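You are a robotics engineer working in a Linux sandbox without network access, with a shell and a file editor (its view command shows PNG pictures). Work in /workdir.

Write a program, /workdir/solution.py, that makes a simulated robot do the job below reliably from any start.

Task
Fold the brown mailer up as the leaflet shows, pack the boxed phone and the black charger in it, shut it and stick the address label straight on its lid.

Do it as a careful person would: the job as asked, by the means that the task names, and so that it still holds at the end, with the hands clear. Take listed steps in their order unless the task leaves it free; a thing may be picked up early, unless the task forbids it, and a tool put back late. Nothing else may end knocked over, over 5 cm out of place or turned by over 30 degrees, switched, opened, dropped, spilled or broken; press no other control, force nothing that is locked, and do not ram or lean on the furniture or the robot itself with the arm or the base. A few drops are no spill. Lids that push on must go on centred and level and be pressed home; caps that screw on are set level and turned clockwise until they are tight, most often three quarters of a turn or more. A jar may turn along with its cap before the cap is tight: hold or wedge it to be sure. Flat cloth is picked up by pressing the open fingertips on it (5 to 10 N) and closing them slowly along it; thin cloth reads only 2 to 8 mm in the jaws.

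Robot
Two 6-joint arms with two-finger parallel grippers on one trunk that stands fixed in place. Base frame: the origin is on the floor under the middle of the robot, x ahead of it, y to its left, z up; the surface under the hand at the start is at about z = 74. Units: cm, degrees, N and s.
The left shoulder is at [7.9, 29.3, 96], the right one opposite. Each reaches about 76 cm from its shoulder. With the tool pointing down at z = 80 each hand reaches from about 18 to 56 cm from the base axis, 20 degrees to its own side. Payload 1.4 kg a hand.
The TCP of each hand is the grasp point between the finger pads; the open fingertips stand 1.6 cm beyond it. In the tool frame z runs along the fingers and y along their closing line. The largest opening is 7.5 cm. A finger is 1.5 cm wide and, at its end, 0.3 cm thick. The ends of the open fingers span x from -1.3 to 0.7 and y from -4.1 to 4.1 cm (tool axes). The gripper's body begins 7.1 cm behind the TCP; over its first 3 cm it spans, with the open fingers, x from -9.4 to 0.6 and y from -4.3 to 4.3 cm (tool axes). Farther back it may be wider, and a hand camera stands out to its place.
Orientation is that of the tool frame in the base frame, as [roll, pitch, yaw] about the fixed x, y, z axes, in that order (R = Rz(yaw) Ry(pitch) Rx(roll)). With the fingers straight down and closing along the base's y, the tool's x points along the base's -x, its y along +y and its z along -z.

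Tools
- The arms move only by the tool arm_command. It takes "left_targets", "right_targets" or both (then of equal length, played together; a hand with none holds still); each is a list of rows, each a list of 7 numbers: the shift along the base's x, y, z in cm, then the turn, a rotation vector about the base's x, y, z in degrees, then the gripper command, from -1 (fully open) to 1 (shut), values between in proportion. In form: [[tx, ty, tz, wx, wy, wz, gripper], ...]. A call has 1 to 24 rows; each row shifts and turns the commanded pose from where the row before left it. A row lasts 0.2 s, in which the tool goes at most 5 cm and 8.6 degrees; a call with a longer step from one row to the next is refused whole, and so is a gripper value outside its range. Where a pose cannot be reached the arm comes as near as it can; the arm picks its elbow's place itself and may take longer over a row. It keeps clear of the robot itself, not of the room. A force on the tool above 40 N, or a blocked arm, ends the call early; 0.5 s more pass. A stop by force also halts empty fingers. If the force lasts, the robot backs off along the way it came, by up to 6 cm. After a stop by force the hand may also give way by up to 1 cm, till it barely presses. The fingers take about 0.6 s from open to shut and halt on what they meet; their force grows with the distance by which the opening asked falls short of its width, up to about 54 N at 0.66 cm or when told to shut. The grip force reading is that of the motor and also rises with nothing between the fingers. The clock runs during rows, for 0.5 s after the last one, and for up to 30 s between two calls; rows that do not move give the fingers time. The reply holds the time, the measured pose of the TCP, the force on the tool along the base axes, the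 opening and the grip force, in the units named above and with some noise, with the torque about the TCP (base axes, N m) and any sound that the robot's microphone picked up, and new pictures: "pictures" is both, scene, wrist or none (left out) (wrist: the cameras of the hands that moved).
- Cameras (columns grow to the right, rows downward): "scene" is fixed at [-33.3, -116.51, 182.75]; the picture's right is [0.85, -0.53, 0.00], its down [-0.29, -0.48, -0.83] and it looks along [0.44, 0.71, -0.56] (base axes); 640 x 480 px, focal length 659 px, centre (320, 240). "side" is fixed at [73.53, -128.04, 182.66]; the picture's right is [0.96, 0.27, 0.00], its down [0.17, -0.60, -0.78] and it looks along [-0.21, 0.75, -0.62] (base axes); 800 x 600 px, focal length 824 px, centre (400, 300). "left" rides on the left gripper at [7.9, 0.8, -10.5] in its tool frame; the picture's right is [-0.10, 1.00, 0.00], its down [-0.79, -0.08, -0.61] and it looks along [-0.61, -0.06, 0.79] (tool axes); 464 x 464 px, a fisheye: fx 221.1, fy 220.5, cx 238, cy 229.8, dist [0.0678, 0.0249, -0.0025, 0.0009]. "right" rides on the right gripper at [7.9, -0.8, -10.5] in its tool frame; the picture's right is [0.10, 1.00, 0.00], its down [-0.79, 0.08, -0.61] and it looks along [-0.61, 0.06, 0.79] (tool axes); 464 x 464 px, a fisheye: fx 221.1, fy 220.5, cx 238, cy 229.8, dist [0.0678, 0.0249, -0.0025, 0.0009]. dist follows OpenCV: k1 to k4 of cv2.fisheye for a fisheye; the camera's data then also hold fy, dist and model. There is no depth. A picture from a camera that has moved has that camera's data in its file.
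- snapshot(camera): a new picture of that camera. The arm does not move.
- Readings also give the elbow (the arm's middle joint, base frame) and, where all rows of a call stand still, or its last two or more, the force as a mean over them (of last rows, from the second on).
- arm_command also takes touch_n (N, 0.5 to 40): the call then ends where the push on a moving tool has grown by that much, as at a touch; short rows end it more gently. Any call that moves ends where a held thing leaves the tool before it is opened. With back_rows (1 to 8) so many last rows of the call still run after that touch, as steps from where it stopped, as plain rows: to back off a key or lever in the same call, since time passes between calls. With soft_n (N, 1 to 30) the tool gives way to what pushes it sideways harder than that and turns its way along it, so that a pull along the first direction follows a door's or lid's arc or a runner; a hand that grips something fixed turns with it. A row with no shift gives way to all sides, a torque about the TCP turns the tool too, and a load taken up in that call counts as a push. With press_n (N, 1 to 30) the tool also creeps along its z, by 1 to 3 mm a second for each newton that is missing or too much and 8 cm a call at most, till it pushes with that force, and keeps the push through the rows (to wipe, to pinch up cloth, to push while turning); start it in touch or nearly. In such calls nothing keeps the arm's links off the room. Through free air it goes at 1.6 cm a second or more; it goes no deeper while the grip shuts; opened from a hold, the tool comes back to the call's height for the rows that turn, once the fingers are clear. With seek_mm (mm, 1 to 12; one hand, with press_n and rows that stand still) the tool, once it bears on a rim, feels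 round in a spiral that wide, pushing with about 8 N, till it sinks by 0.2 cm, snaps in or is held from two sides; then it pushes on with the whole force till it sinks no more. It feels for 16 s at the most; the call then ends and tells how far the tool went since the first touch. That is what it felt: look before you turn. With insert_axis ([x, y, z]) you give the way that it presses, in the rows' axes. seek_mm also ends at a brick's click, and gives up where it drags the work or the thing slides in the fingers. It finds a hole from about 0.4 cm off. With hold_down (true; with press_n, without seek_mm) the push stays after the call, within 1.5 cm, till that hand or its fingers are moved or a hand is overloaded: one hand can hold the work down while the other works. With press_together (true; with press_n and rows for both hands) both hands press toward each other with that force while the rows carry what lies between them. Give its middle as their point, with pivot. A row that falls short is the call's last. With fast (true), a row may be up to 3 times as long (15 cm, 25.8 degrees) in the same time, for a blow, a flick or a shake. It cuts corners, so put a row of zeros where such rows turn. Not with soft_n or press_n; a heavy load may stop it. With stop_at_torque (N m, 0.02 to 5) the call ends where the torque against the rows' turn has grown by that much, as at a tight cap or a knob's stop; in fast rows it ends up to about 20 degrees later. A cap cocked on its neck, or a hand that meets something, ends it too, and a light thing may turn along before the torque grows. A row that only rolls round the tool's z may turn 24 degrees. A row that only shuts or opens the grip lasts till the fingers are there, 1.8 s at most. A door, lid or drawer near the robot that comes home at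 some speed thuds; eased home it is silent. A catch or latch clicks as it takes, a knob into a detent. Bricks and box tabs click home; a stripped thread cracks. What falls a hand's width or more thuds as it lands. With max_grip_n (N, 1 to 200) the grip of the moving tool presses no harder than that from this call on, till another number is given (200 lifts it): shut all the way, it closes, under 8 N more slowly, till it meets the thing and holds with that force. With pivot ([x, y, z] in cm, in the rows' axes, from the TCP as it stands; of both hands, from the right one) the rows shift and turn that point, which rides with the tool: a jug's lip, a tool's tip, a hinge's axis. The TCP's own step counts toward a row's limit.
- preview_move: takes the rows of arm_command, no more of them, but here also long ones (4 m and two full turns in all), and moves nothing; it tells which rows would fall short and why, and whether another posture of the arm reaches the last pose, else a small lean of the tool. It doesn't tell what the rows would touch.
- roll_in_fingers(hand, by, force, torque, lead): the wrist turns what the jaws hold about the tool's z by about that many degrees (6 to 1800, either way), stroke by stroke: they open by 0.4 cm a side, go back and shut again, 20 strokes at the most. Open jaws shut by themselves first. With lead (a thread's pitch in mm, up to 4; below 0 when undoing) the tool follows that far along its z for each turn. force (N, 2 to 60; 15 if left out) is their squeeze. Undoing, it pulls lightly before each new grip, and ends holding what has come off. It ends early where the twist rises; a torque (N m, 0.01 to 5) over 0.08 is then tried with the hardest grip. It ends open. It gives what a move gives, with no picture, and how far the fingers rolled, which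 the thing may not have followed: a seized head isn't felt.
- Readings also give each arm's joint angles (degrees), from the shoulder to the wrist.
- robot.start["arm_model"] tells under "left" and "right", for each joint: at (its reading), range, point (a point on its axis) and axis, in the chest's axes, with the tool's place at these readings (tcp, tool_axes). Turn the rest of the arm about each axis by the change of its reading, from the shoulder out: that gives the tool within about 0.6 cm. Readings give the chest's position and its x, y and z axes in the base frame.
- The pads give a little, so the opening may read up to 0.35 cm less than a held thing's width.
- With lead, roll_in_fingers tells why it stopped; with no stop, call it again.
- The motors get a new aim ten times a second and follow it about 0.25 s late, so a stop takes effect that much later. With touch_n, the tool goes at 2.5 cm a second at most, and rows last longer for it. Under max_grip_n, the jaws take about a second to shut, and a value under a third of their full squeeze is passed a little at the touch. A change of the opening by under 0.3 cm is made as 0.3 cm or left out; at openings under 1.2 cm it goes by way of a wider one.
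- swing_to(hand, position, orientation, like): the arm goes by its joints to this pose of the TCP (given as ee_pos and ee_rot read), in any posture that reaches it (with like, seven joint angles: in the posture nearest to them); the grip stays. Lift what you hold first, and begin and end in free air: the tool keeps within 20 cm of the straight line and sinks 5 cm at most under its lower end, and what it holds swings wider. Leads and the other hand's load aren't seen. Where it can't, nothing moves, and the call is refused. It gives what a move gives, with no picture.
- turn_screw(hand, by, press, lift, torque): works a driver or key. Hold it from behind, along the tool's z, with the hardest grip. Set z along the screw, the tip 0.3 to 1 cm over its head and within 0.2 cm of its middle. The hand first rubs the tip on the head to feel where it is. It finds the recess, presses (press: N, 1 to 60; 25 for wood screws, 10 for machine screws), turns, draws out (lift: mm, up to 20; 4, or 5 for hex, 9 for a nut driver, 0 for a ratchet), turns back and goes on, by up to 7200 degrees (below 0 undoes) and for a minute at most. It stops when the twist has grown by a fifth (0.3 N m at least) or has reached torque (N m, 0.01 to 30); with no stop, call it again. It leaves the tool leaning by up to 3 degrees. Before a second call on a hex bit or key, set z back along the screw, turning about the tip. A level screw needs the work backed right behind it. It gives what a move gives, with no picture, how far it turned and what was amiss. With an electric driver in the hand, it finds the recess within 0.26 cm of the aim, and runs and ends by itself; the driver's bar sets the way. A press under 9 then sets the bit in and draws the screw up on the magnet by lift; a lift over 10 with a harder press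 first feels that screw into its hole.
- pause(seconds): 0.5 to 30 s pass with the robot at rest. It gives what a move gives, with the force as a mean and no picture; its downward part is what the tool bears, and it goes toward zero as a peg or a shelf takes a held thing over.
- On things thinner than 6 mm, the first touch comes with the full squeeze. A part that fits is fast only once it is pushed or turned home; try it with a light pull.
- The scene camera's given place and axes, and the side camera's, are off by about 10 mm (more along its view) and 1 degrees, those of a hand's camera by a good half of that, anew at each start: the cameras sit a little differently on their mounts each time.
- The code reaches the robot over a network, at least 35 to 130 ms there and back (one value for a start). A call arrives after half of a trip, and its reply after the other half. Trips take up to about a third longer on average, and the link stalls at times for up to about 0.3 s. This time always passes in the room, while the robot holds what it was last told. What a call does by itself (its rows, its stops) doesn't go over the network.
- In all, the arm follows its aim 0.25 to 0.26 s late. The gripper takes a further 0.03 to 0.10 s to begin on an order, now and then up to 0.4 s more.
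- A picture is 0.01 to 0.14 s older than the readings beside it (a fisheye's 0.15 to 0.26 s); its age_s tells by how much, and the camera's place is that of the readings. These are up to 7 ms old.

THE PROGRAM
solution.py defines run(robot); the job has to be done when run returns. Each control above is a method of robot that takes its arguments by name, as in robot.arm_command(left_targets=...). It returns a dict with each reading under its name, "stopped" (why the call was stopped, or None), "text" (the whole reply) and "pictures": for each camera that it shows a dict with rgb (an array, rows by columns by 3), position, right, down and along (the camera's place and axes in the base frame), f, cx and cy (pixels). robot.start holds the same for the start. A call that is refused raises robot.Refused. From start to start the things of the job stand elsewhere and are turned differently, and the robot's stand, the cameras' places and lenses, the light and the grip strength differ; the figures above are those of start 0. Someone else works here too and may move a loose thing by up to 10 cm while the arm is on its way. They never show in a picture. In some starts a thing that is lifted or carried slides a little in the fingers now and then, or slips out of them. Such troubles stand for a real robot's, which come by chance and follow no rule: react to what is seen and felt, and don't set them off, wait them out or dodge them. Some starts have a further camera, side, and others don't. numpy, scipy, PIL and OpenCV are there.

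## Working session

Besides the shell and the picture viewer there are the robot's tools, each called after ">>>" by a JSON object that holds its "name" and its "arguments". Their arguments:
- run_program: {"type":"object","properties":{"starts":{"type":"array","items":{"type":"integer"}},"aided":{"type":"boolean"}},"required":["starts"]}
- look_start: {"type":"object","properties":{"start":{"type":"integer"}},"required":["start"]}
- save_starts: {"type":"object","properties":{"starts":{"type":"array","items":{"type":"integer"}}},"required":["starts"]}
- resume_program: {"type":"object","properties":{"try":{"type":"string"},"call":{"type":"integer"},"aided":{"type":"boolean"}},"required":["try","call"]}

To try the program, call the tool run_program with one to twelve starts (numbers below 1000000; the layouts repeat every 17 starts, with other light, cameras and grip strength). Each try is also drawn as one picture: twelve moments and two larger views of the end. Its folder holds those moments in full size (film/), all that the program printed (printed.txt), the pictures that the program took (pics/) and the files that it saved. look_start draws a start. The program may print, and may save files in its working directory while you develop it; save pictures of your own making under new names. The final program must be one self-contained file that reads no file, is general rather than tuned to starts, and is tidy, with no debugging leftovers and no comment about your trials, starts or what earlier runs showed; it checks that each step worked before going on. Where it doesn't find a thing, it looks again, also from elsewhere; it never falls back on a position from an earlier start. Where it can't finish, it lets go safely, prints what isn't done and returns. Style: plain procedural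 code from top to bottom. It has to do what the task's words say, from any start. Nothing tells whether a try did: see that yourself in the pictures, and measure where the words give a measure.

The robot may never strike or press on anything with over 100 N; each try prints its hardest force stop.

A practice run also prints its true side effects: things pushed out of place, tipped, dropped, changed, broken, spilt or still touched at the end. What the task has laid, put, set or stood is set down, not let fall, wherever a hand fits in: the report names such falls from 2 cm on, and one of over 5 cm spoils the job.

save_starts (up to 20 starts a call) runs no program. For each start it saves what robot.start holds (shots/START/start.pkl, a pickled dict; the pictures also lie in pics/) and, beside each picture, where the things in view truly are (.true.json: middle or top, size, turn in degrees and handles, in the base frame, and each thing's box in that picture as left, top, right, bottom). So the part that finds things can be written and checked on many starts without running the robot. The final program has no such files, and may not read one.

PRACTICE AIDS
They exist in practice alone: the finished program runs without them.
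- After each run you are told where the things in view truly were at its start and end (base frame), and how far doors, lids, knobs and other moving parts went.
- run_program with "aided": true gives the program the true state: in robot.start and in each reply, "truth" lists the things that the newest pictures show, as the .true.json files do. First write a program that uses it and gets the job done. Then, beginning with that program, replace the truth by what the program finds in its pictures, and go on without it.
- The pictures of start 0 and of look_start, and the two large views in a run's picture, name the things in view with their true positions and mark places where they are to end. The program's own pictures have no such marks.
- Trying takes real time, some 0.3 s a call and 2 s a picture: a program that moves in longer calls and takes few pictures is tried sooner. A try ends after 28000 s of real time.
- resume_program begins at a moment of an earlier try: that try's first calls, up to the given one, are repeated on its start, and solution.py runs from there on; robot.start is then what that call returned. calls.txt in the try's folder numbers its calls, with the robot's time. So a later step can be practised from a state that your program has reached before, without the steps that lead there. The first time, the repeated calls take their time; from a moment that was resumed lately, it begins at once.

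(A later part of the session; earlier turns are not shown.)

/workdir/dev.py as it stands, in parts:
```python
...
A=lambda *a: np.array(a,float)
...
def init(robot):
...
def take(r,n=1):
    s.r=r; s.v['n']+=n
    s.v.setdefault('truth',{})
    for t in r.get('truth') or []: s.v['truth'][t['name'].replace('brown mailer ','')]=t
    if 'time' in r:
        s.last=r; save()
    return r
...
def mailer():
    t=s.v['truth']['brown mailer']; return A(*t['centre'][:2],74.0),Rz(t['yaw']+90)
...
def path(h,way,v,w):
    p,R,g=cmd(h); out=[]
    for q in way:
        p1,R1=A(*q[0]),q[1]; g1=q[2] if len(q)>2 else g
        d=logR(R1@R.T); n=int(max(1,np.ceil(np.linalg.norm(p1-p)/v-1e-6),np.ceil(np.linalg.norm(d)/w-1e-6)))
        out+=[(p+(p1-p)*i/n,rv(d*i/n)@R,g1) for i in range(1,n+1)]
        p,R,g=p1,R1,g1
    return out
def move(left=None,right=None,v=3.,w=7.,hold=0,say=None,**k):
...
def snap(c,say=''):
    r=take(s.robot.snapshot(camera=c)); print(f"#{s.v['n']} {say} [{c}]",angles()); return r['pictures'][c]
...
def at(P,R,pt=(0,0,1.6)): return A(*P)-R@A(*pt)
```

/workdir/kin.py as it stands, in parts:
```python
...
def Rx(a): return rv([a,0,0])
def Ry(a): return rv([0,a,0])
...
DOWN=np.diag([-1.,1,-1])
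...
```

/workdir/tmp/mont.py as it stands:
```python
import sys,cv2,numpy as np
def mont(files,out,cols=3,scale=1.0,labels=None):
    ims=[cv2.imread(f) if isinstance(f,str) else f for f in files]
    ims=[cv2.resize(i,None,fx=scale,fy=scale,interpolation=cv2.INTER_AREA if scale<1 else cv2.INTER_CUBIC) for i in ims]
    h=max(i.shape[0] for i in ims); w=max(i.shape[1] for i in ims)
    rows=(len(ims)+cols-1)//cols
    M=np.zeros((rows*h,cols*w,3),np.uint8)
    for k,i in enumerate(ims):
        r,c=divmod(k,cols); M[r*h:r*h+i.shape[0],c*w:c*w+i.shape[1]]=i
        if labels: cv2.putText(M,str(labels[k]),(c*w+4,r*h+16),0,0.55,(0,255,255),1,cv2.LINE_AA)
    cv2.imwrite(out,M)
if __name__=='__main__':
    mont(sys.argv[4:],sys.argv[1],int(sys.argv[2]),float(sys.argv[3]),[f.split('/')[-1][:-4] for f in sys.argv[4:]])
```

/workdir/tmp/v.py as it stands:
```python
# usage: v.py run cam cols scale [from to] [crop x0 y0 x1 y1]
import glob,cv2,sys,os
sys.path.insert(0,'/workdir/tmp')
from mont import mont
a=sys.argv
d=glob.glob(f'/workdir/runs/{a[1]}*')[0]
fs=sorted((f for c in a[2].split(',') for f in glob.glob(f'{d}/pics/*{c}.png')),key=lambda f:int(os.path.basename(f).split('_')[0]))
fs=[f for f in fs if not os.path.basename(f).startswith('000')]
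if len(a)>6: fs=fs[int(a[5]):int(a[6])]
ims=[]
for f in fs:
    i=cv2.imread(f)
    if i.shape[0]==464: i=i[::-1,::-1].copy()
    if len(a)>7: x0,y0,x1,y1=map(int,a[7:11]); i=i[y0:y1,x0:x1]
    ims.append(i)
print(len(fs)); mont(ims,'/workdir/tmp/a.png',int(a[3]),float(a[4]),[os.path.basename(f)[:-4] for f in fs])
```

>>> {"name": "run_program", "arguments": {"starts": [0], "aided": true}}

```text
start 0: the program ran to its end; ended at 18 s after 17 calls; force stops 0; side effects: parcel is still touched; picture: runs/008_start0/film.png
truly, at the start (base frame, cm): brown mailer middle [36.8, 4.6, 74.1], turned -67.0 degrees; boxed phone middle [41.8, -31.6, 74.8], turned -22.0 degrees; brown mailer inside top [37.1, 4.8, 74.3], turned -67.0 degrees; black charger middle [25.6, -16.5, 75.0], turned -101.0 degrees; address label middle [35.1, 44.9, 81.5], turned -98.0 degrees; brown mailer left outer wall middle [31.7, 16.7, 74.1], turned to -0.0 degrees (shut 90.0, open 0.0); brown mailer right front ear middle [33.5, -9.6, 74.1], turned to -0.0 degrees (shut 90.0, open 0.0); brown mailer left back ear middle [40.0, 18.9, 74.1], turned to 0.0 degrees (shut 90.0, open 0.0); brown mailer left wall top middle [30.3, 20.0, 74.1], turned to 0.0 degrees (shut 90.0, open 0.0); brown mailer left inner wall middle [29.0, 23.3, 74.1], turned to 0.0 degrees (shut 90.0, open 0.0); brown mailer left front ear middle [24.3, 12.3, 74.1], turned to -0.0 degrees (shut 90.0, open 0.0); brown mailer back wall middle [44.8, 8.0, 74.1], turned to -0.0 degrees (shut 90.0, open 0.0); brown mailer right outer wall middle [41.8, -7.4, 74.1], turned to -0.0 degrees (shut 90.0, open 0.0); brown mailer right wall top middle [43.2, -10.8, 74.1], turned to 0.0 degrees (shut 90.0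, open 0.0); brown mailer left lid wing middle [48.3, 21.5, 74.1], turned to 0.0 degrees (shut 90.0, open 0.0); brown mailer right inner wall middle [44.6, -14.0, 74.1], turned to 0.0 degrees (shut 90.0, open 0.0)
truly, at the end (base frame, cm): brown mailer middle [36.8, 4.6, 74.1], turned -67.0 degrees; boxed phone middle [41.8, -31.6, 74.8], turned -22.0 degrees; brown mailer inside top [37.1, 4.8, 74.3], turned -67.0 degrees; black charger middle [25.6, -16.5, 75.0], turned -101.0 degrees; address label middle [35.1, 44.9, 81.5], turned -98.0 degrees; brown mailer right outer wall middle [41.9, -7.4, 74.2], turned to 0.0 degrees (shut 90.0, open 0.0); brown mailer front wall middle [28.8, 1.3, 74.2], turned to 0.1 degrees (shut 90.0, open 0.0); brown mailer back wall middle [44.8, 8.0, 74.1], turned to 0.0 degrees (shut 90.0, open 0.0); brown mailer right front ear middle [33.6, -9.6, 74.2], turned to 0.0 degrees (shut 90.0, open 0.0); brown mailer right back ear middle [49.3, -3.0, 74.2], turned to 0.0 degrees (shut 90.0, open 0.0); brown mailer right wall top middle [43.3, -10.7, 74.2], turned to -0.0 degrees (shut 90.0, open 0.0); brown mailer left inner wall middle [28.9, 23.2, 74.2], turned to -0.7 degrees (shut 90.0, open 0.0); brown mailer left wall top middle [30.3, 20.0, 74.2], turned to -0.7 degrees (shut 90.0, open 0.0); brown mailer left outer wall middle [31.7, 16.7, 74.2], turned to 0.7 degrees (shut 90.0, open 0.0); brown mailer right inner wall middle [44.7, -14.0, 74.2], turned to -0.0 degrees (shut 90.0, open 0.0); brown mailer left back ear middle [40.0, 18.9, 74.2], turned to 0.0 degrees (shut 90.0, open 0.0)
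truly, parts that move: brown mailer left outer wall turns from 90 (shut) to 0 (open) degrees: -0 at the start, -0 to 8.1 on the way, 0.7 at the end; brown mailer right front ear turns from 90 (shut) to 0 (open) degrees: -0 at the start, -0 to -0 on the way, 0 at the end; brown mailer left back ear turns from 90 (shut) to 0 (open) degrees: 0 at the start, 0 to 0 on the way, 0 at the end; brown mailer left wall top turns from 90 (shut) to 0 (open) degrees: 0 at the start, -0.7 to 7.5 on the way, -0.7 at the end; brown mailer left inner wall turns from 90 (shut) to 0 (open) degrees: 0 at the start, -0.7 to 6.9 on the way, -0.7 at the end; brown mailer left front ear turns from 90 (shut) to 0 (open) degrees: -0 at the start, -0 to -0 on the way, -0 at the end; brown mailer back wall turns from 90 (shut) to 0 (open) degrees: -0 at the start, -0 to -0 on the way, 0 at the end; brown mailer right outer wall turns from 90 (shut) to 0 (open) degrees: -0 at the start, -0 to -0 on the way, 0 at the end
#2 down l lag [0.25 0.14 0.61] [ 0. -1.  0.] F [-0.  1.  7.] w 7.49 
#2 down r lag [0.35 0.04 1.74] [ 0. -0. -1.] F [-3. -3.  9.] w 0.0 
#3  [left] M=(36.8, 4.7, 74.1, -67.0, 0) bw=0 fw=0 lbe=0 lfe=0 liw=0 low=0 lwt=0 rbe=0 rfe=0 row=0 rwt=0
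#4 in l lag [-1.1   2.76  0.14] [ 7.  2. -1.] F [-2.  7.  8.] w 7.49 
#5  [left] M=(36.8, 4.7, 74.1, -67.0, 0) bw=0 fw=0 lbe=0 lfe=0 liw=0 low=0 lwt=0 rbe=0 rfe=0 row=0 rwt=0
#6 5 l lag [-0.98  1.52 -0.68] [ 4.  2. -0.] F [ 1.  3. -2.] w 7.49 
#7  [left] M=(36.8, 4.6, 74.1, -67.0, 0) bw=0 fw=0 lbe=0 lfe=0 liw=0 low=2 lwt=1 rbe=0 rfe=0 row=0 rwt=0
#8 10 l lag [-1.    1.53 -0.7 ] [ 4.  2. -0.] F [-0.  4. -3.] w 7.49 
#9  [left] M=(36.8, 4.6, 74.1, -67.0, 0) bw=0 fw=0 lbe=0 lfe=0 liw=2 low=4 lwt=3 rbe=0 rfe=0 row=0 rwt=0
#10 20 l lag [-1.04  1.6  -0.63] [ 4.  2. -0.] F [ 1.  3. -1.] w 7.49 
#11  [left] M=(36.8, 4.6, 74.1, -67.0, 0) bw=0 fw=0 lbe=0 lfe=0 liw=7 low=8 lwt=8 rbe=0 rfe=0 row=0 rwt=0
#12 30 l lag [-0.66  0.67 -0.53] [ 1.  1. -0.] F [ 0.  0. -2.] w 7.49 
#13  [left] M=(36.8, 4.6, 74.1, -67.0, 0) bw=0 fw=0 lbe=0 lfe=0 liw=-1 low=1 lwt=-1 rbe=0 rfe=0 row=0 rwt=0
#14 40 l lag [-0.28  0.34 -0.45] [ 1.  0. -0.] F [-1.  1. -2.] w 7.49 
#15  [left] M=(36.8, 4.6, 74.1, -67.0, 0) bw=0 fw=0 lbe=0 lfe=0 liw=-1 low=1 lwt=-1 rbe=0 rfe=0 row=0 rwt=0
#16 off l lag [ 0.22 -0.1  -0.11] [ 0. -0.  0.] F [ 2.  0. -0.] w 7.49 
#17  [left] M=(36.8, 4.6, 74.1, -67.0, 0) bw=0 fw=0 lbe=0 liw=-1 low=1 lwt=-1 rbe=0 rfe=0 riw=0 row=0 rwt=0
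```

```bash
cd /workdir; python3 tmp/v.py 008 left 4 1.5 0 15 80 130 380 380
```

```text
8
```

View /workdir/tmp/a.png

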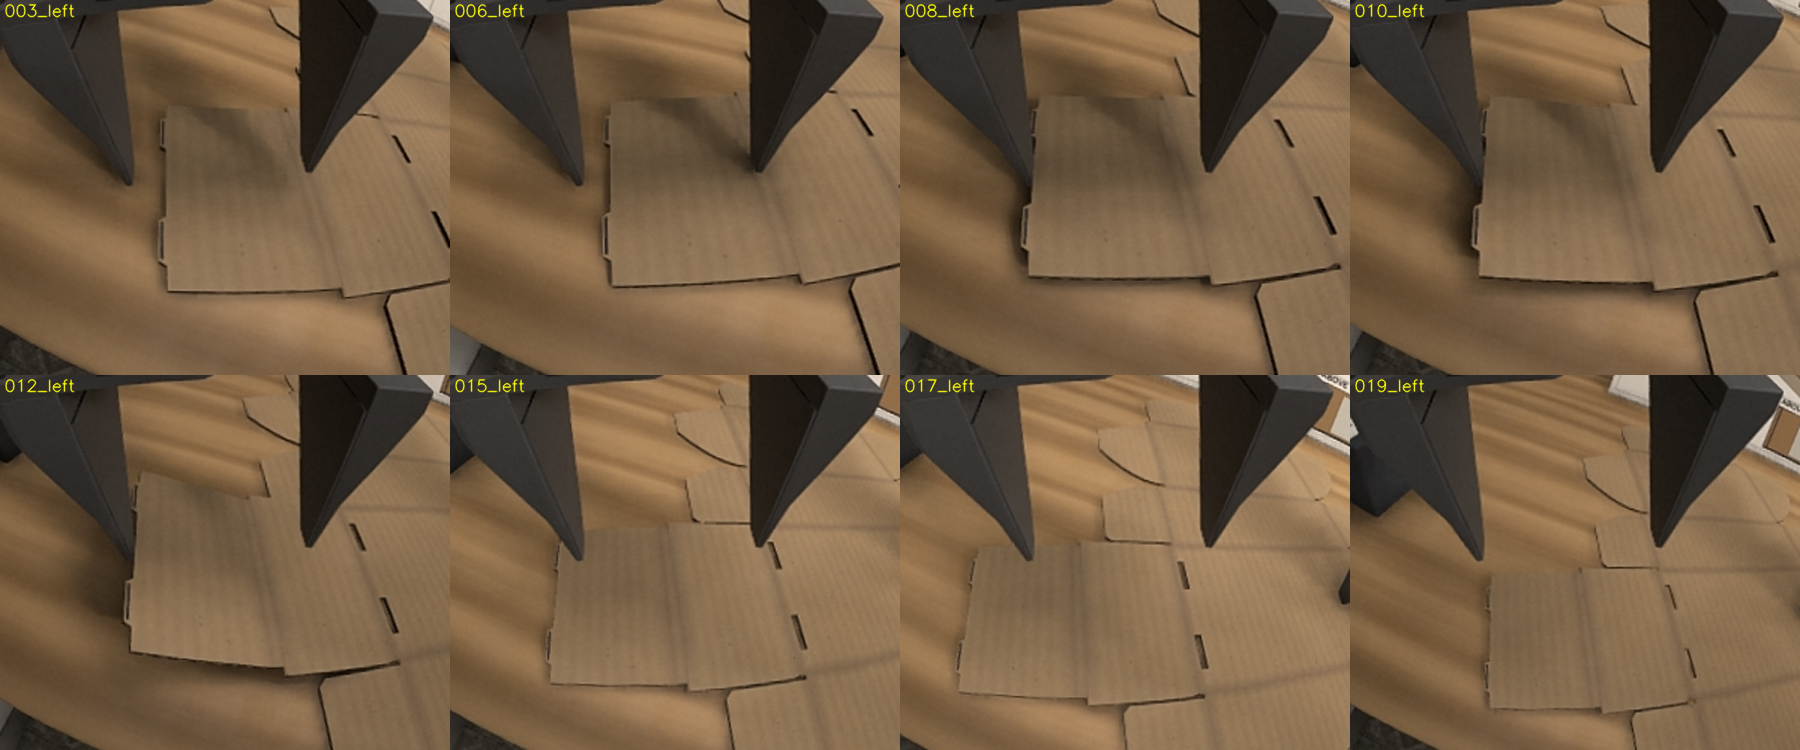

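```bash
cd /workdir
cat > solution.py <<'E'
import sys; sys.path.insert(0,'/workdir')
from dev import *
def run(robot):
    init(robot)
    o,M=mailer()
    W=lambda u,v,z: o+M@A(u,v,z)
    def side(h,sg,th0,g,tipy,top,dr=2.5,turn=0.5,v=1.5):
        tip=(0,sg*tipy,1.6)
        def arc(f,r,z=0):
            R=M@Rx(-sg*(th0-turn*f))@DOWN
            return (at(W(0,sg*(9.85+r*np.cos(np.radians(f))),z+r*np.sin(np.radians(f))),R,tip),R,g)
        move(**{h:arc(0,14.8,5)})
        move(**{h:arc(0,14.8,-0.5)},v=1,say='down')
        move(**{h:arc(0,13.7-dr,-0.5)},v=0.6,say='in'); snap(h)
        move(**{h:[arc(f,13.7-dr-f/45) for f in range(7,top+1,7)]},v=v+0.3,say='up'); snap(h)
        move(**{h:arc(top-15,18)},v=2); snap(h,'released')
        move(**{h:arc(0,16,10)},v=3)
    RR=M@Rx(20)@Ry(-10)@DOWN
    move(right=(at(W(0,-4,6),RR),RR,1))
    move(right=(at(W(0,-4,-1.5),RR),RR,1),v=1)
    side('left',1,0,1,-0.3,42)
    move(right=(at(W(0,-8,10),RR),RR,1))
    RL=M@Rx(-20)@DOWN
    move(right=(at(W(0,-20,10),RR),RR,1),left=(at(W(0,4,14),RL),RL,1))
    move(left=(at(W(0,4,-1.5),RL),RL,1),v=1)
    side('right',-1,12,-1,3.75,42,turn=0)
E
```

```text
(no output)
```

>>> {"name": "run_program", "arguments": {"starts": [0], "aided": true}}

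```text
start 0: the program ran to its end; ended at 31 s after 23 calls; force stops 0; side effects: parcel is still touched; picture: runs/009_start0/film.png
truly, at the start (base frame, cm): brown mailer middle [36.8, 4.6, 74.1], turned -67.0 degrees; boxed phone middle [41.8, -31.6, 74.8], turned -22.0 degrees; brown mailer inside top [37.1, 4.8, 74.3], turned -67.0 degrees; black charger middle [25.6, -16.5, 75.0], turned -101.0 degrees; address label middle [35.1, 44.9, 81.5], turned -98.0 degrees; brown mailer left outer wall middle [31.7, 16.7, 74.1], turned to -0.0 degrees (shut 90.0, open 0.0); brown mailer right front ear middle [33.5, -9.6, 74.1], turned to -0.0 degrees (shut 90.0, open 0.0); brown mailer left back ear middle [40.0, 18.9, 74.1], turned to 0.0 degrees (shut 90.0, open 0.0); brown mailer left wall top middle [30.3, 20.0, 74.1], turned to 0.0 degrees (shut 90.0, open 0.0); brown mailer left inner wall middle [29.0, 23.3, 74.1], turned to 0.0 degrees (shut 90.0, open 0.0); brown mailer left front ear middle [24.3, 12.3, 74.1], turned to -0.0 degrees (shut 90.0, open 0.0); brown mailer back wall middle [44.8, 8.0, 74.1], turned to -0.0 degrees (shut 90.0, open 0.0); brown mailer right outer wall middle [41.8, -7.4, 74.1], turned to -0.0 degrees (shut 90.0, open 0.0); brown mailer right wall top middle [43.2, -10.8, 74.1], turned to 0.0 degrees (shut 90.0, open 0.0); brown mailer left lid wing middle [48.3, 21.5, 74.1], turned to 0.0 degrees (shut 90.0, open 0.0); brown mailer right inner wall middle [44.6, -14.0, 74.1], turned to 0.0 degrees (shut 90.0, open 0.0)
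truly, at the end (base frame, cm): brown mailer middle [36.8, 4.2, 74.1], turned -66.0 degrees; boxed phone middle [41.8, -31.6, 74.8], turned -22.0 degrees; brown mailer inside top [37.2, 4.4, 74.3], turned -66.0 degrees; black charger middle [25.6, -16.5, 75.0], turned -101.0 degrees; address label middle [35.1, 44.9, 81.5], turned -98.0 degrees; brown mailer left outer wall middle [31.5, 16.2, 74.2], turned to 0.2 degrees (shut 90.0, open 0.0); brown mailer back wall middle [44.8, 7.8, 74.1], turned to 0.0 degrees (shut 90.0, open 0.0); brown mailer front wall middle [29.0, 0.7, 74.2], turned to 0.1 degrees (shut 90.0, open 0.0); brown mailer right inner wall middle [45.0, -14.0, 75.5], turned to 5.2 degrees (shut 90.0, open 0.0); brown mailer left back ear middle [39.8, 18.6, 74.2], turned to 0.0 degrees (shut 90.0, open 0.0); brown mailer left front ear middle [24.2, 11.6, 74.2], turned to 0.0 degrees (shut 90.0, open 0.0); brown mailer left wall top middle [30.1, 19.5, 74.2], turned to -0.2 degrees (shut 90.0, open 0.0); brown mailer right wall top middle [43.6, -11.0, 74.2], turned to 15.7 degrees (shut 90.0, open 0.0); brown mailer right outer wall middle [42.2, -7.7, 74.2], turned to 0.0 degrees (shut 90.0, open 0.0); brown mailer left inner wall middle [28.6, 22.7, 74.2], turned to -0.0 degrees (shut 90.0, open 0.0); brown mailer lid middle [52.5, 11.2, 74.2], turned to 0.0 degrees (shut 90.0, open 0.0)
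truly, parts that move: brown mailer left outer wall turns from 90 (shut) to 0 (open) degrees: -0 at the start, -0 to 0.4 on the way, 0.2 at the end; brown mailer right front ear turns from 90 (shut) to 0 (open) degrees: -0 at the start, -0 to -0 on the way, 0 at the end; brown mailer left back ear turns from 90 (shut) to 0 (open) degrees: 0 at the start, 0 to 0 on the way, 0 at the end; brown mailer left wall top turns from 90 (shut) to 0 (open) degrees: 0 at the start, -0.2 to 0 on the way, -0.2 at the end; brown mailer left inner wall turns from 90 (shut) to 0 (open) degrees: 0 at the start, 0 to 0 on the way, -0 at the end; brown mailer left front ear turns from 90 (shut) to 0 (open) degrees: -0 at the start, -0 to -0 on the way, 0 at the end; brown mailer back wall turns from 90 (shut) to 0 (open) degrees: -0 at the start, -0 to -0 on the way, 0 at the end; brown mailer right outer wall turns from 90 (shut) to 0 (open) degrees: -0 at the start, -0 to 0.1 on the way, 0 at the end
#4 down l lag [ 0.2  -0.07  0.47] [ 0. -1. -0.] F [-1.  0.  7.] w 0.0 
#5 in l lag [-1.03  2.46  0.5 ] [ 6.  2. -1.] F [-3.  7.  7.] w 0.0 
#6  [left] M=(36.8, 4.7, 74.1, -67.0, 0) bw=0 fw=0 lbe=0 lfe=0 liw=0 low=0 lwt=0 rbe=0 rfe=0 row=0 rwt=0
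#7 up l lag [-0.15 -0.07  0.02] [-0. -0. -0.] F [-3.  2. -0.] w 0.0 
#8  [left] M=(36.8, 4.4, 74.1, -66.0, 0) bw=0 fw=0 lbe=0 lfe=0 liw=0 low=0 lwt=0 rbe=0 rfe=0 row=0 rwt=0
#10 released [left] M=(36.8, 4.5, 74.1, -66.0, 0) bw=0 fw=0 l=0 liw=0 low=0 lwt=0 rbe=0 rfe=0 riw=0 row=0 rwt=0
#16 down r lag [0.28 0.05 0.64] [ 1. -0. -0.] F [-0.  0.  1.] w 7.49 
#17 in r lag [ 1.17 -1.72  0.41] [-3. -2. -0.] F [ 4. -2.  3.] w 7.49 
#18  [right] M=(36.8, 4.3, 74.1, -66.0, 0) bw=0 fw=0 lbe=0 lfe=0 low=0 lwt=0 rbe=0 rfe=0 riw=0 row=0 rwt=0
#19 up r lag [ 0.93 -1.56 -0.66] [-3. -2.  0.] F [ 5. -0.  1.] w 7.49 
#20  [right] M=(36.8, 4.3, 74.1, -66.0, 0) bw=0 fw=0 lbe=0 lfe=0 low=0 lwt=0 rbe=0 rfe=0 riw=23 row=0 rwt=43
#22 released [right] M=(36.8, 4.2, 74.1, -66.0, 0) bw=0 fw=0 lbe=0 lfe=0 liw=0 low=0 lwt=0 rfe=0 riw=5 row=0 rwt=16
```

```bash
cd /workdir; python3 tmp/v.py 009 left,right 3 1.3 0 15 60 110 400 400
```

```text
6
```

View /workdir/tmp/a.png

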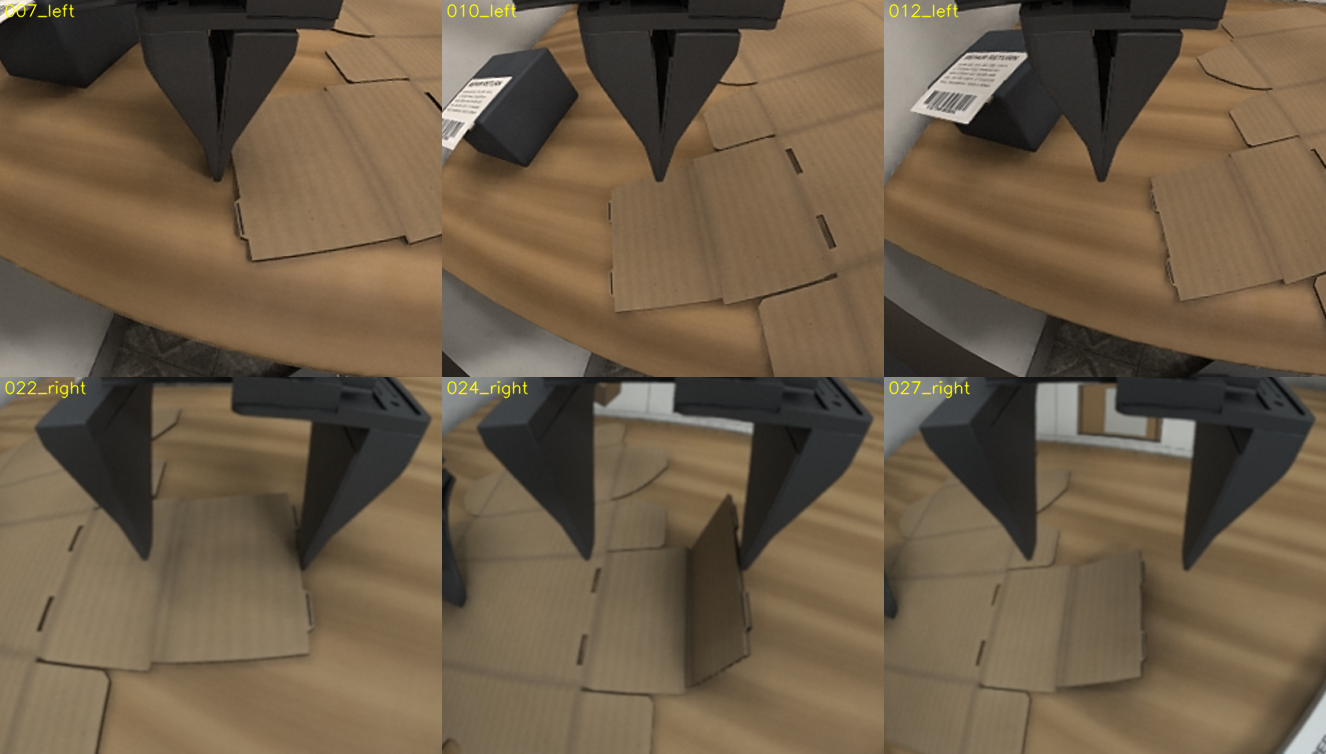

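```bash
cd /workdir; cat > solution.py <<'E'
import sys; sys.path.insert(0,'/workdir')
from dev import *
def run(robot):
    init(robot)
    o,M=mailer()
    W=lambda u,v,z: o+M@A(u,v,z)
    RL=M@Rx(-25)@DOWN
    move(left=(at(W(-2,5,6),RL),RL,1),right=(W(-8,-20,12),M@DOWN))
    move(left=(at(W(-2,5,-1.2),RL),RL,1),v=1,say='hold')
    # right front ear
    tip=(0,-3.75,1.6)
    def arc(f,r,th=15,z=0):
        R=M@Rx(th)@DOWN
        return (at(W(-8.3,-9.53-r*np.cos(np.radians(f)),z+r*np.sin(np.radians(f))),R,tip),R,-1)
    move(right=arc(0,6.2,15,4))
    move(right=arc(0,6.2,15,-0.4),v=1,say='down')
    move(right=arc(0,2.5,15,-0.4),v=0.6,say='in'); snap('right')
    move(right=[arc(f,3.2) for f in (20,40,60)],v=1.5,say='up'); snap('right')
    move(right=[arc(30,6)],v=1.5); snap('right','rel')
    for top in (100,130,160,190):
        move(right=[arc(8,6),arc(10,3.5)]+[arc(f,3.8,15+max(0,f-90)*0.3) for f in range(30,top+1,10)],v=0.8,say=top); snap('right')
        move(right=[arc(f,4,15+max(0,f-90)*0.3) for f in range(top,20,-20)]+[arc(20,6)],v=1.5); snap('right','rel')
    take(robot.pause(seconds=30)); snap('right','later')
E
```

```text
(no output)
```

>>> {"name": "run_program", "arguments": {"starts": [0], "aided": true}}

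```text
start 0: the program ran to its end; ended at 70 s after 28 calls; force stops 0; side effects: parcel is still touched; picture: runs/010_start0/film.png
truly, at the start (base frame, cm): brown mailer middle [36.8, 4.6, 74.1], turned -67.0 degrees; boxed phone middle [41.8, -31.6, 74.8], turned -22.0 degrees; brown mailer inside top [37.1, 4.8, 74.3], turned -67.0 degrees; black charger middle [25.6, -16.5, 75.0], turned -101.0 degrees; address label middle [35.1, 44.9, 81.5], turned -98.0 degrees; brown mailer left outer wall middle [31.7, 16.7, 74.1], turned to -0.0 degrees (shut 90.0, open 0.0); brown mailer right front ear middle [33.5, -9.6, 74.1], turned to -0.0 degrees (shut 90.0, open 0.0); brown mailer left back ear middle [40.0, 18.9, 74.1], turned to 0.0 degrees (shut 90.0, open 0.0); brown mailer left wall top middle [30.3, 20.0, 74.1], turned to 0.0 degrees (shut 90.0, open 0.0); brown mailer left inner wall middle [29.0, 23.3, 74.1], turned to 0.0 degrees (shut 90.0, open 0.0); brown mailer left front ear middle [24.3, 12.3, 74.1], turned to -0.0 degrees (shut 90.0, open 0.0); brown mailer back wall middle [44.8, 8.0, 74.1], turned to -0.0 degrees (shut 90.0, open 0.0); brown mailer right outer wall middle [41.8, -7.4, 74.1], turned to -0.0 degrees (shut 90.0, open 0.0); brown mailer right wall top middle [43.2, -10.8, 74.1], turned to 0.0 degrees (shut 90.0, open 0.0); brown mailer left lid wing middle [48.3, 21.5, 74.1], turned to 0.0 degrees (shut 90.0, open 0.0); brown mailer right inner wall middle [44.6, -14.0, 74.1], turned to 0.0 degrees (shut 90.0, open 0.0)
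truly, at the end (base frame, cm): brown mailer middle [36.7, 3.9, 74.1], turned -70.0 degrees; boxed phone middle [41.8, -31.6, 74.8], turned -22.0 degrees; brown mailer inside top [37.1, 4.1, 74.3], turned -70.0 degrees; black charger middle [25.6, -16.5, 75.0], turned -101.0 degrees; address label middle [35.1, 44.9, 81.5], turned -98.0 degrees; brown mailer right front ear middle [32.9, -10.2, 74.3], turned to 3.9 degrees (shut 90.0, open 0.0); brown mailer left outer wall middle [32.2, 16.2, 74.2], turned to 0.0 degrees (shut 90.0, open 0.0); brown mailer right outer wall middle [41.3, -8.4, 74.1], turned to 0.0 degrees (shut 90.0, open 0.0); brown mailer front wall middle [28.7, 0.9, 74.1], turned to 0.0 degrees (shut 90.0, open 0.0); brown mailer left front ear middle [24.6, 12.1, 74.2], turned to 0.0 degrees (shut 90.0, open 0.0); brown mailer right wall top middle [42.6, -11.7, 74.2], turned to -0.0 degrees (shut 90.0, open 0.0); brown mailer left wall top middle [30.9, 19.6, 74.2], turned to -0.0 degrees (shut 90.0, open 0.0); brown mailer back wall middle [44.9, 6.9, 74.1], turned to 0.0 degrees (shut 90.0, open 0.0); brown mailer right inner wall middle [43.8, -15.0, 74.2], turned to -0.0 degrees (shut 90.0, open 0.0); brown mailer left back ear middle [40.6, 18.0, 74.2], turned to 0.0 degrees (shut 90.0, open 0.0); brown mailer left inner wall middle [29.7, 22.9, 74.2], turned to -0.0 degrees (shut 90.0, open 0.0)
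truly, parts that move: brown mailer left outer wall turns from 90 (shut) to 0 (open) degrees: -0 at the start, -0 to 0.1 on the way, 0 at the end; brown mailer right front ear turns from 90 (shut) to 0 (open) degrees: -0 at the start, -0 to 21.3 on the way, 3.9 at the end; brown mailer left back ear turns from 90 (shut) to 0 (open) degrees: 0 at the start, 0 to 0 on the way, 0 at the end; brown mailer left wall top turns from 90 (shut) to 0 (open) degrees: 0 at the start, 0 to 0 on the way, -0 at the end; brown mailer left inner wall turns from 90 (shut) to 0 (open) degrees: 0 at the start, 0 to 0 on the way, -0 at the end; brown mailer left front ear turns from 90 (shut) to 0 (open) degrees: -0 at the start, -0 to -0 on the way, 0 at the end; brown mailer back wall turns from 90 (shut) to 0 (open) degrees: -0 at the start, -0 to -0 on the way, 0 at the end; brown mailer right outer wall turns from 90 (shut) to 0 (open) degrees: -0 at the start, -0 to -0 on the way, 0 at the end
#2 hold l lag [ 0.55 -0.42  1.29] [-1. -1. -0.] F [-1.  3.  9.] w 0.0 
#4 down r lag [ 0.26 -0.08  0.43] [ 0. -1. -0.] F [ 0. -0.  2.] w 7.49 
#5 in r lag [ 1.05 -2.06  0.21] [-4. -3. -0.] F [ 1. -6.  3.] w 7.49 
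#6  [right] M=(37.0, 4.1, 74.1, -67.0, 0) bw=0 fw=0 lbe=0 lfe=0 liw=0 low=0 lwt=0 rfe=0 riw=0 row=0 rwt=0
#7 up r lag [ 0.46 -2.52 -1.05] [-5. -1. -0.] F [ 2. -5. -1.] w 7.49 
#8  [right] M=(36.7, 4.0, 74.1, -70.0, 0) bw=0 fw=0 lbe=0 lfe=0 liw=0 low=0 lwt=0 rfe=21 riw=0 row=0 rwt=0
#10 rel [right] M=(36.7, 4.0, 74.1, -70.0, 0) bw=0 fw=0 lbe=0 lfe=0 liw=0 low=0 lwt=0 rfe=4 riw=0 row=0 rwt=0
#11 100 r lag [-0.2  -0.44 -0.42] [-1.  1.  0.] F [ 0.  1. -1.] w 7.49 
#12  [right] M=(36.7, 4.0, 74.1, -70.0, 0) bw=0 fw=0 lbe=0 lfe=0 liw=0 low=0 lwt=0 rfe=4 riw=0 row=0 rwt=0
#14 rel [right] M=(36.7, 4.0, 74.1, -70.0, 0) bw=0 fw=0 lbe=0 lfe=0 liw=0 low=0 lwt=0 rfe=4 riw=0 row=0 rwt=0
#15 130 r lag [0.22 0.01 0.3 ] [-0. -0. -0.] F [-2.  0.  1.] w 7.49 
#16  [right] M=(36.7, 4.0, 74.1, -70.0, 0) bw=0 fw=0 lbe=0 lfe=0 liw=0 low=0 lwt=0 rfe=4 riw=0 row=0 rwt=0
#18 rel [right] M=(36.7, 4.0, 74.1, -70.0, 0) bw=0 fw=0 lbe=0 lfe=0 liw=0 low=0 lwt=0 rfe=4 riw=0 row=0 rwt=0
#19 160 r lag [0.26 0.11 0.47] [-0. -1. -0.] F [2. 0. 0.] w 7.49 
#20  [right] M=(36.7, 4.0, 74.1, -70.0, 0) bw=0 fw=0 lbe=0 lfe=0 liw=0 low=0 lwt=0 rfe=4 riw=0 row=0 rwt=0
#22 rel [right] M=(36.7, 4.0, 74.1, -70.0, 0) bw=0 fw=0 lbe=0 lfe=0 liw=0 low=0 lwt=0 rfe=4 riw=0 row=0 rwt=0
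#23 190 r lag [0.29 0.1  0.78] [ 0. -0. -0.] F [-2. -0.  4.] w 7.49 
#24  [right] M=(36.7, 4.0, 74.1, -70.0, 0) bw=0 fw=0 lbe=0 lfe=0 liw=0 low=0 lwt=0 rfe=4 riw=0 row=0 rwt=0
#26 rel [right] M=(36.7, 4.0, 74.1, -70.0, 0) bw=0 fw=0 lbe=0 lfe=0 liw=0 low=0 lwt=0 rfe=4 riw=0 row=0 rwt=0
#28 later [right] M=(36.7, 3.9, 74.1, -70.0, 0) bw=0 fw=0 lbe=0 lfe=0 liw=0 low=0 lwt=0 rfe=4 riw=0 row=0 rwt=0
```

```bash
cd /workdir; python3 tmp/v.py 010 right 4 1.1 0 15 40 110 400 400
```

```text
12
```

View /workdir/tmp/a.png

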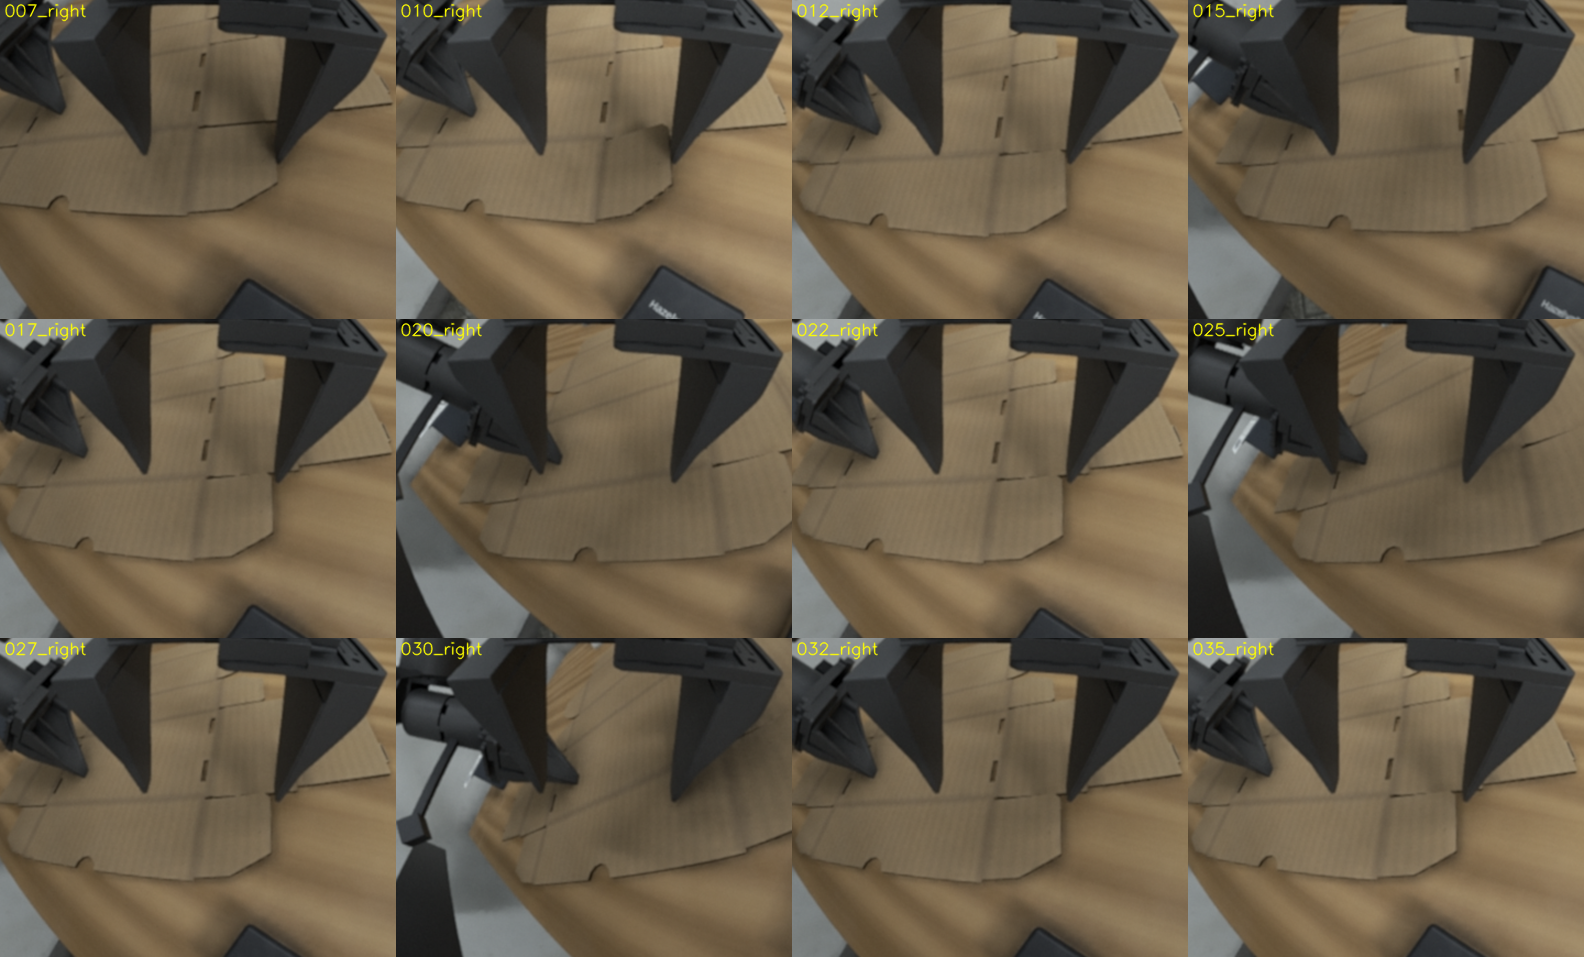

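```bash
cd /workdir; cat > solution.py <<'E'
import sys; sys.path.insert(0,'/workdir')
from dev import *
def run(robot):
    init(robot)
    o,M=mailer()
    W=lambda u,v,z: o+M@A(u,v,z)
    RL=M@Rx(-30)@DOWN
    move(left=(at(W(-2,6,6),RL),RL,1),right=(W(-8,-20,12),M@DOWN))
    move(left=(at(W(-2,6,-1.4),RL),RL,1),v=1,say='hold')
    tip=(0,-3.75,1.6)
    def pt(d,z,th=15):
        R=M@Rx(th)@DOWN
        return (at(W(-8.3,-9.9-d,z),R,tip),R,-1)
    def arc(f,r,th=15): return pt(r*np.cos(np.radians(f)),r*np.sin(np.radians(f)),th)
    move(right=pt(6.2,4))
    move(right=pt(6.2,-0.4),v=1,say='down')
    move(right=pt(2.5,-0.4),v=0.6,say='in')
    move(right=[pt(2.5,2.5),pt(1.5,4),pt(0,4.4)],v=1.2,say='up'); snap('right')
    move(right=[pt(5,4)],v=1.5); snap('right','rel')
    for top in (100,130,160,190):
        move(right=[pt(6,3),pt(5,1.2)]+[arc(f,4.2,15+max(0,f-90)*0.3) for f in range(30,top+1,10)],v=0.8,say=top); snap('right')
        move(right=[arc(f,4,15+max(0,f-90)*0.3) for f in range(top,20,-20)]+[arc(20,6)],v=1.5); snap('right','rel')
    take(robot.pause(seconds=30)); snap('right','later')
E
```

```text
(no output)
```

>>> {"name": "run_program", "arguments": {"starts": [0], "aided": true}}

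```text
start 0: the program ran to its end; ended at 71 s after 27 calls; force stops 0; side effects: parcel is still touched; picture: runs/011_start0/film.png
truly, at the start (base frame, cm): brown mailer middle [36.8, 4.6, 74.1], turned -67.0 degrees; boxed phone middle [41.8, -31.6, 74.8], turned -22.0 degrees; brown mailer inside top [37.1, 4.8, 74.3], turned -67.0 degrees; black charger middle [25.6, -16.5, 75.0], turned -101.0 degrees; address label middle [35.1, 44.9, 81.5], turned -98.0 degrees; brown mailer left outer wall middle [31.7, 16.7, 74.1], turned to -0.0 degrees (shut 90.0, open 0.0); brown mailer right front ear middle [33.5, -9.6, 74.1], turned to -0.0 degrees (shut 90.0, open 0.0); brown mailer left back ear middle [40.0, 18.9, 74.1], turned to 0.0 degrees (shut 90.0, open 0.0); brown mailer left wall top middle [30.3, 20.0, 74.1], turned to 0.0 degrees (shut 90.0, open 0.0); brown mailer left inner wall middle [29.0, 23.3, 74.1], turned to 0.0 degrees (shut 90.0, open 0.0); brown mailer left front ear middle [24.3, 12.3, 74.1], turned to -0.0 degrees (shut 90.0, open 0.0); brown mailer back wall middle [44.8, 8.0, 74.1], turned to -0.0 degrees (shut 90.0, open 0.0); brown mailer right outer wall middle [41.8, -7.4, 74.1], turned to -0.0 degrees (shut 90.0, open 0.0); brown mailer right wall top middle [43.2, -10.8, 74.1], turned to 0.0 degrees (shut 90.0, open 0.0); brown mailer left lid wing middle [48.3, 21.5, 74.1], turned to 0.0 degrees (shut 90.0, open 0.0); brown mailer right inner wall middle [44.6, -14.0, 74.1], turned to 0.0 degrees (shut 90.0, open 0.0)
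truly, at the end (base frame, cm): brown mailer middle [36.9, 3.7, 74.1], turned -69.0 degrees; boxed phone middle [41.8, -31.6, 74.8], turned -22.0 degrees; brown mailer inside top [37.3, 3.8, 74.3], turned -69.0 degrees; black charger middle [25.6, -16.5, 75.0], turned -101.0 degrees; address label middle [35.1, 44.9, 81.5], turned -98.0 degrees; brown mailer right front ear middle [33.2, -10.4, 74.5], turned to 8.6 degrees (shut 90.0, open 0.0); brown mailer left outer wall middle [32.2, 15.9, 74.2], turned to 0.0 degrees (shut 90.0, open 0.0); brown mailer left front ear middle [24.7, 11.7, 74.2], turned to 0.0 degrees (shut 90.0, open 0.0); brown mailer right outer wall middle [41.6, -8.5, 74.2], turned to 0.0 degrees (shut 90.0, open 0.0); brown mailer front wall middle [28.9, 0.6, 74.1], turned to 0.0 degrees (shut 90.0, open 0.0); brown mailer left wall top middle [30.9, 19.3, 74.2], turned to -0.0 degrees (shut 90.0, open 0.0); brown mailer right wall top middle [42.9, -11.9, 74.2], turned to -0.0 degrees (shut 90.0, open 0.0); brown mailer left back ear middle [40.6, 17.8, 74.2], turned to 0.0 degrees (shut 90.0, open 0.0); brown mailer right inner wall middle [44.2, -15.2, 74.2], turned to -0.0 degrees (shut 90.0, open 0.0); brown mailer back wall middle [45.0, 6.8, 74.1], turned to 0.0 degrees (shut 90.0, open 0.0); brown mailer left inner wall middle [29.6, 22.6, 74.2], turned to -0.0 degrees (shut 90.0, open 0.0)
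truly, parts that move: brown mailer left outer wall turns from 90 (shut) to 0 (open) degrees: -0 at the start, -0 to -0 on the way, 0 at the end; brown mailer right front ear turns from 90 (shut) to 0 (open) degrees: -0 at the start, -0 to 8.6 on the way, 8.6 at the end; brown mailer left back ear turns from 90 (shut) to 0 (open) degrees: 0 at the start, 0 to 0 on the way, 0 at the end; brown mailer left wall top turns from 90 (shut) to 0 (open) degrees: 0 at the start, 0 to 0 on the way, -0 at the end; brown mailer left inner wall turns from 90 (shut) to 0 (open) degrees: 0 at the start, 0 to 0 on the way, -0 at the end; brown mailer left front ear turns from 90 (shut) to 0 (open) degrees: -0 at the start, -0 to -0 on the way, 0 at the end; brown mailer back wall turns from 90 (shut) to 0 (open) degrees: -0 at the start, -0 to -0 on the way, 0 at the end; brown mailer right outer wall turns from 90 (shut) to 0 (open) degrees: -0 at the start, -0 to -0 on the way, 0 at the end
#2 hold l lag [ 0.67 -0.6   1.43] [-2. -1. -0.] F [-1.  2.  9.] w 0.0 
#4 down r lag [0.24 0.   0.37] [-0. -1. -0.] F [ 0. -0.  4.] w 7.49 
#5 in r lag [ 0.99 -1.91  0.19] [-4. -3. -0.] F [-2. -6.  3.] w 7.49 
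#6 up r lag [-0.09 -0.46 -0.65] [-1.  0. -0.] F [ 1. -0. -2.] w 7.49 
#7  [right] M=(36.9, 3.8, 74.1, -69.0, 0) bw=0 fw=0 lbe=0 lfe=0 liw=0 low=0 lwt=0 rfe=9 riw=0 row=0 rwt=0
#9 rel [right] M=(36.9, 3.8, 74.1, -69.0, 0) bw=0 fw=0 lbe=0 lfe=0 liw=0 low=0 lwt=0 rfe=9 riw=0 row=0 rwt=0
#10 100 r lag [ 0.01 -0.2  -0.32] [-1. -0.  0.] F [ 4.  2. -1.] w 7.49 
#11  [right] M=(36.9, 3.8, 74.1, -69.0, 0) bw=0 fw=0 lbe=0 lfe=0 liw=0 low=0 lwt=0 rfe=9 riw=0 row=0 rwt=0
#13 rel [right] M=(36.9, 3.8, 74.1, -69.0, 0) bw=0 fw=0 lbe=0 lfe=0 liw=0 low=0 lwt=0 rfe=9 riw=0 row=0 rwt=0
#14 130 r lag [0.21 0.19 0.42] [-0. -1. -0.] F [-0.  0.  2.] w 7.49 
#15  [right] M=(36.9, 3.8, 74.1, -69.0, 0) bw=0 fw=0 lbe=0 lfe=0 liw=0 low=0 lwt=0 rfe=9 riw=0 row=0 rwt=0
#17 rel [right] M=(36.9, 3.8, 74.1, -69.0, 0) bw=0 fw=0 lbe=0 lfe=0 liw=0 low=0 lwt=0 rfe=9 riw=0 row=0 rwt=0
#18 160 r lag [0.22 0.16 0.4 ] [-0. -1. -0.] F [0. 0. 1.] w 7.49 
#19  [right] M=(36.9, 3.8, 74.1, -69.0, 0) bw=0 fw=0 lbe=0 lfe=0 liw=0 low=0 lwt=0 rbe=0 rfe=9 row=0 rwt=0
#21 rel [right] M=(36.9, 3.8, 74.1, -69.0, 0) bw=0 fw=0 lbe=0 lfe=0 liw=0 low=0 lwt=0 rfe=9 riw=0 row=0 rwt=0
#22 190 r lag [0.03 0.2  0.86] [ 0. -0. -0.] F [-2. -0.  3.] w 7.49 
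#23  [right] M=(36.9, 3.7, 74.1, -69.0, 0) bw=0 fw=0 lbe=0 lfe=0 liw=0 low=0 lwt=0 rfe=9 riw=0 row=0 rwt=0
#25 rel [right] M=(36.9, 3.7, 74.1, -69.0, 0) bw=0 fw=0 lbe=0 lfe=0 liw=0 low=0 lwt=0 rfe=9 riw=0 row=0 rwt=0
#27 later [right] M=(36.9, 3.7, 74.1, -69.0, 0) bw=0 fw=0 lbe=0 lfe=0 liw=0 low=0 lwt=0 rfe=9 riw=0 row=0 rwt=0
```

```bash
cd /workdir; python3 tmp/v.py 011 right 4 1.0 0 15 40 110 400 400
```

```text
11
```

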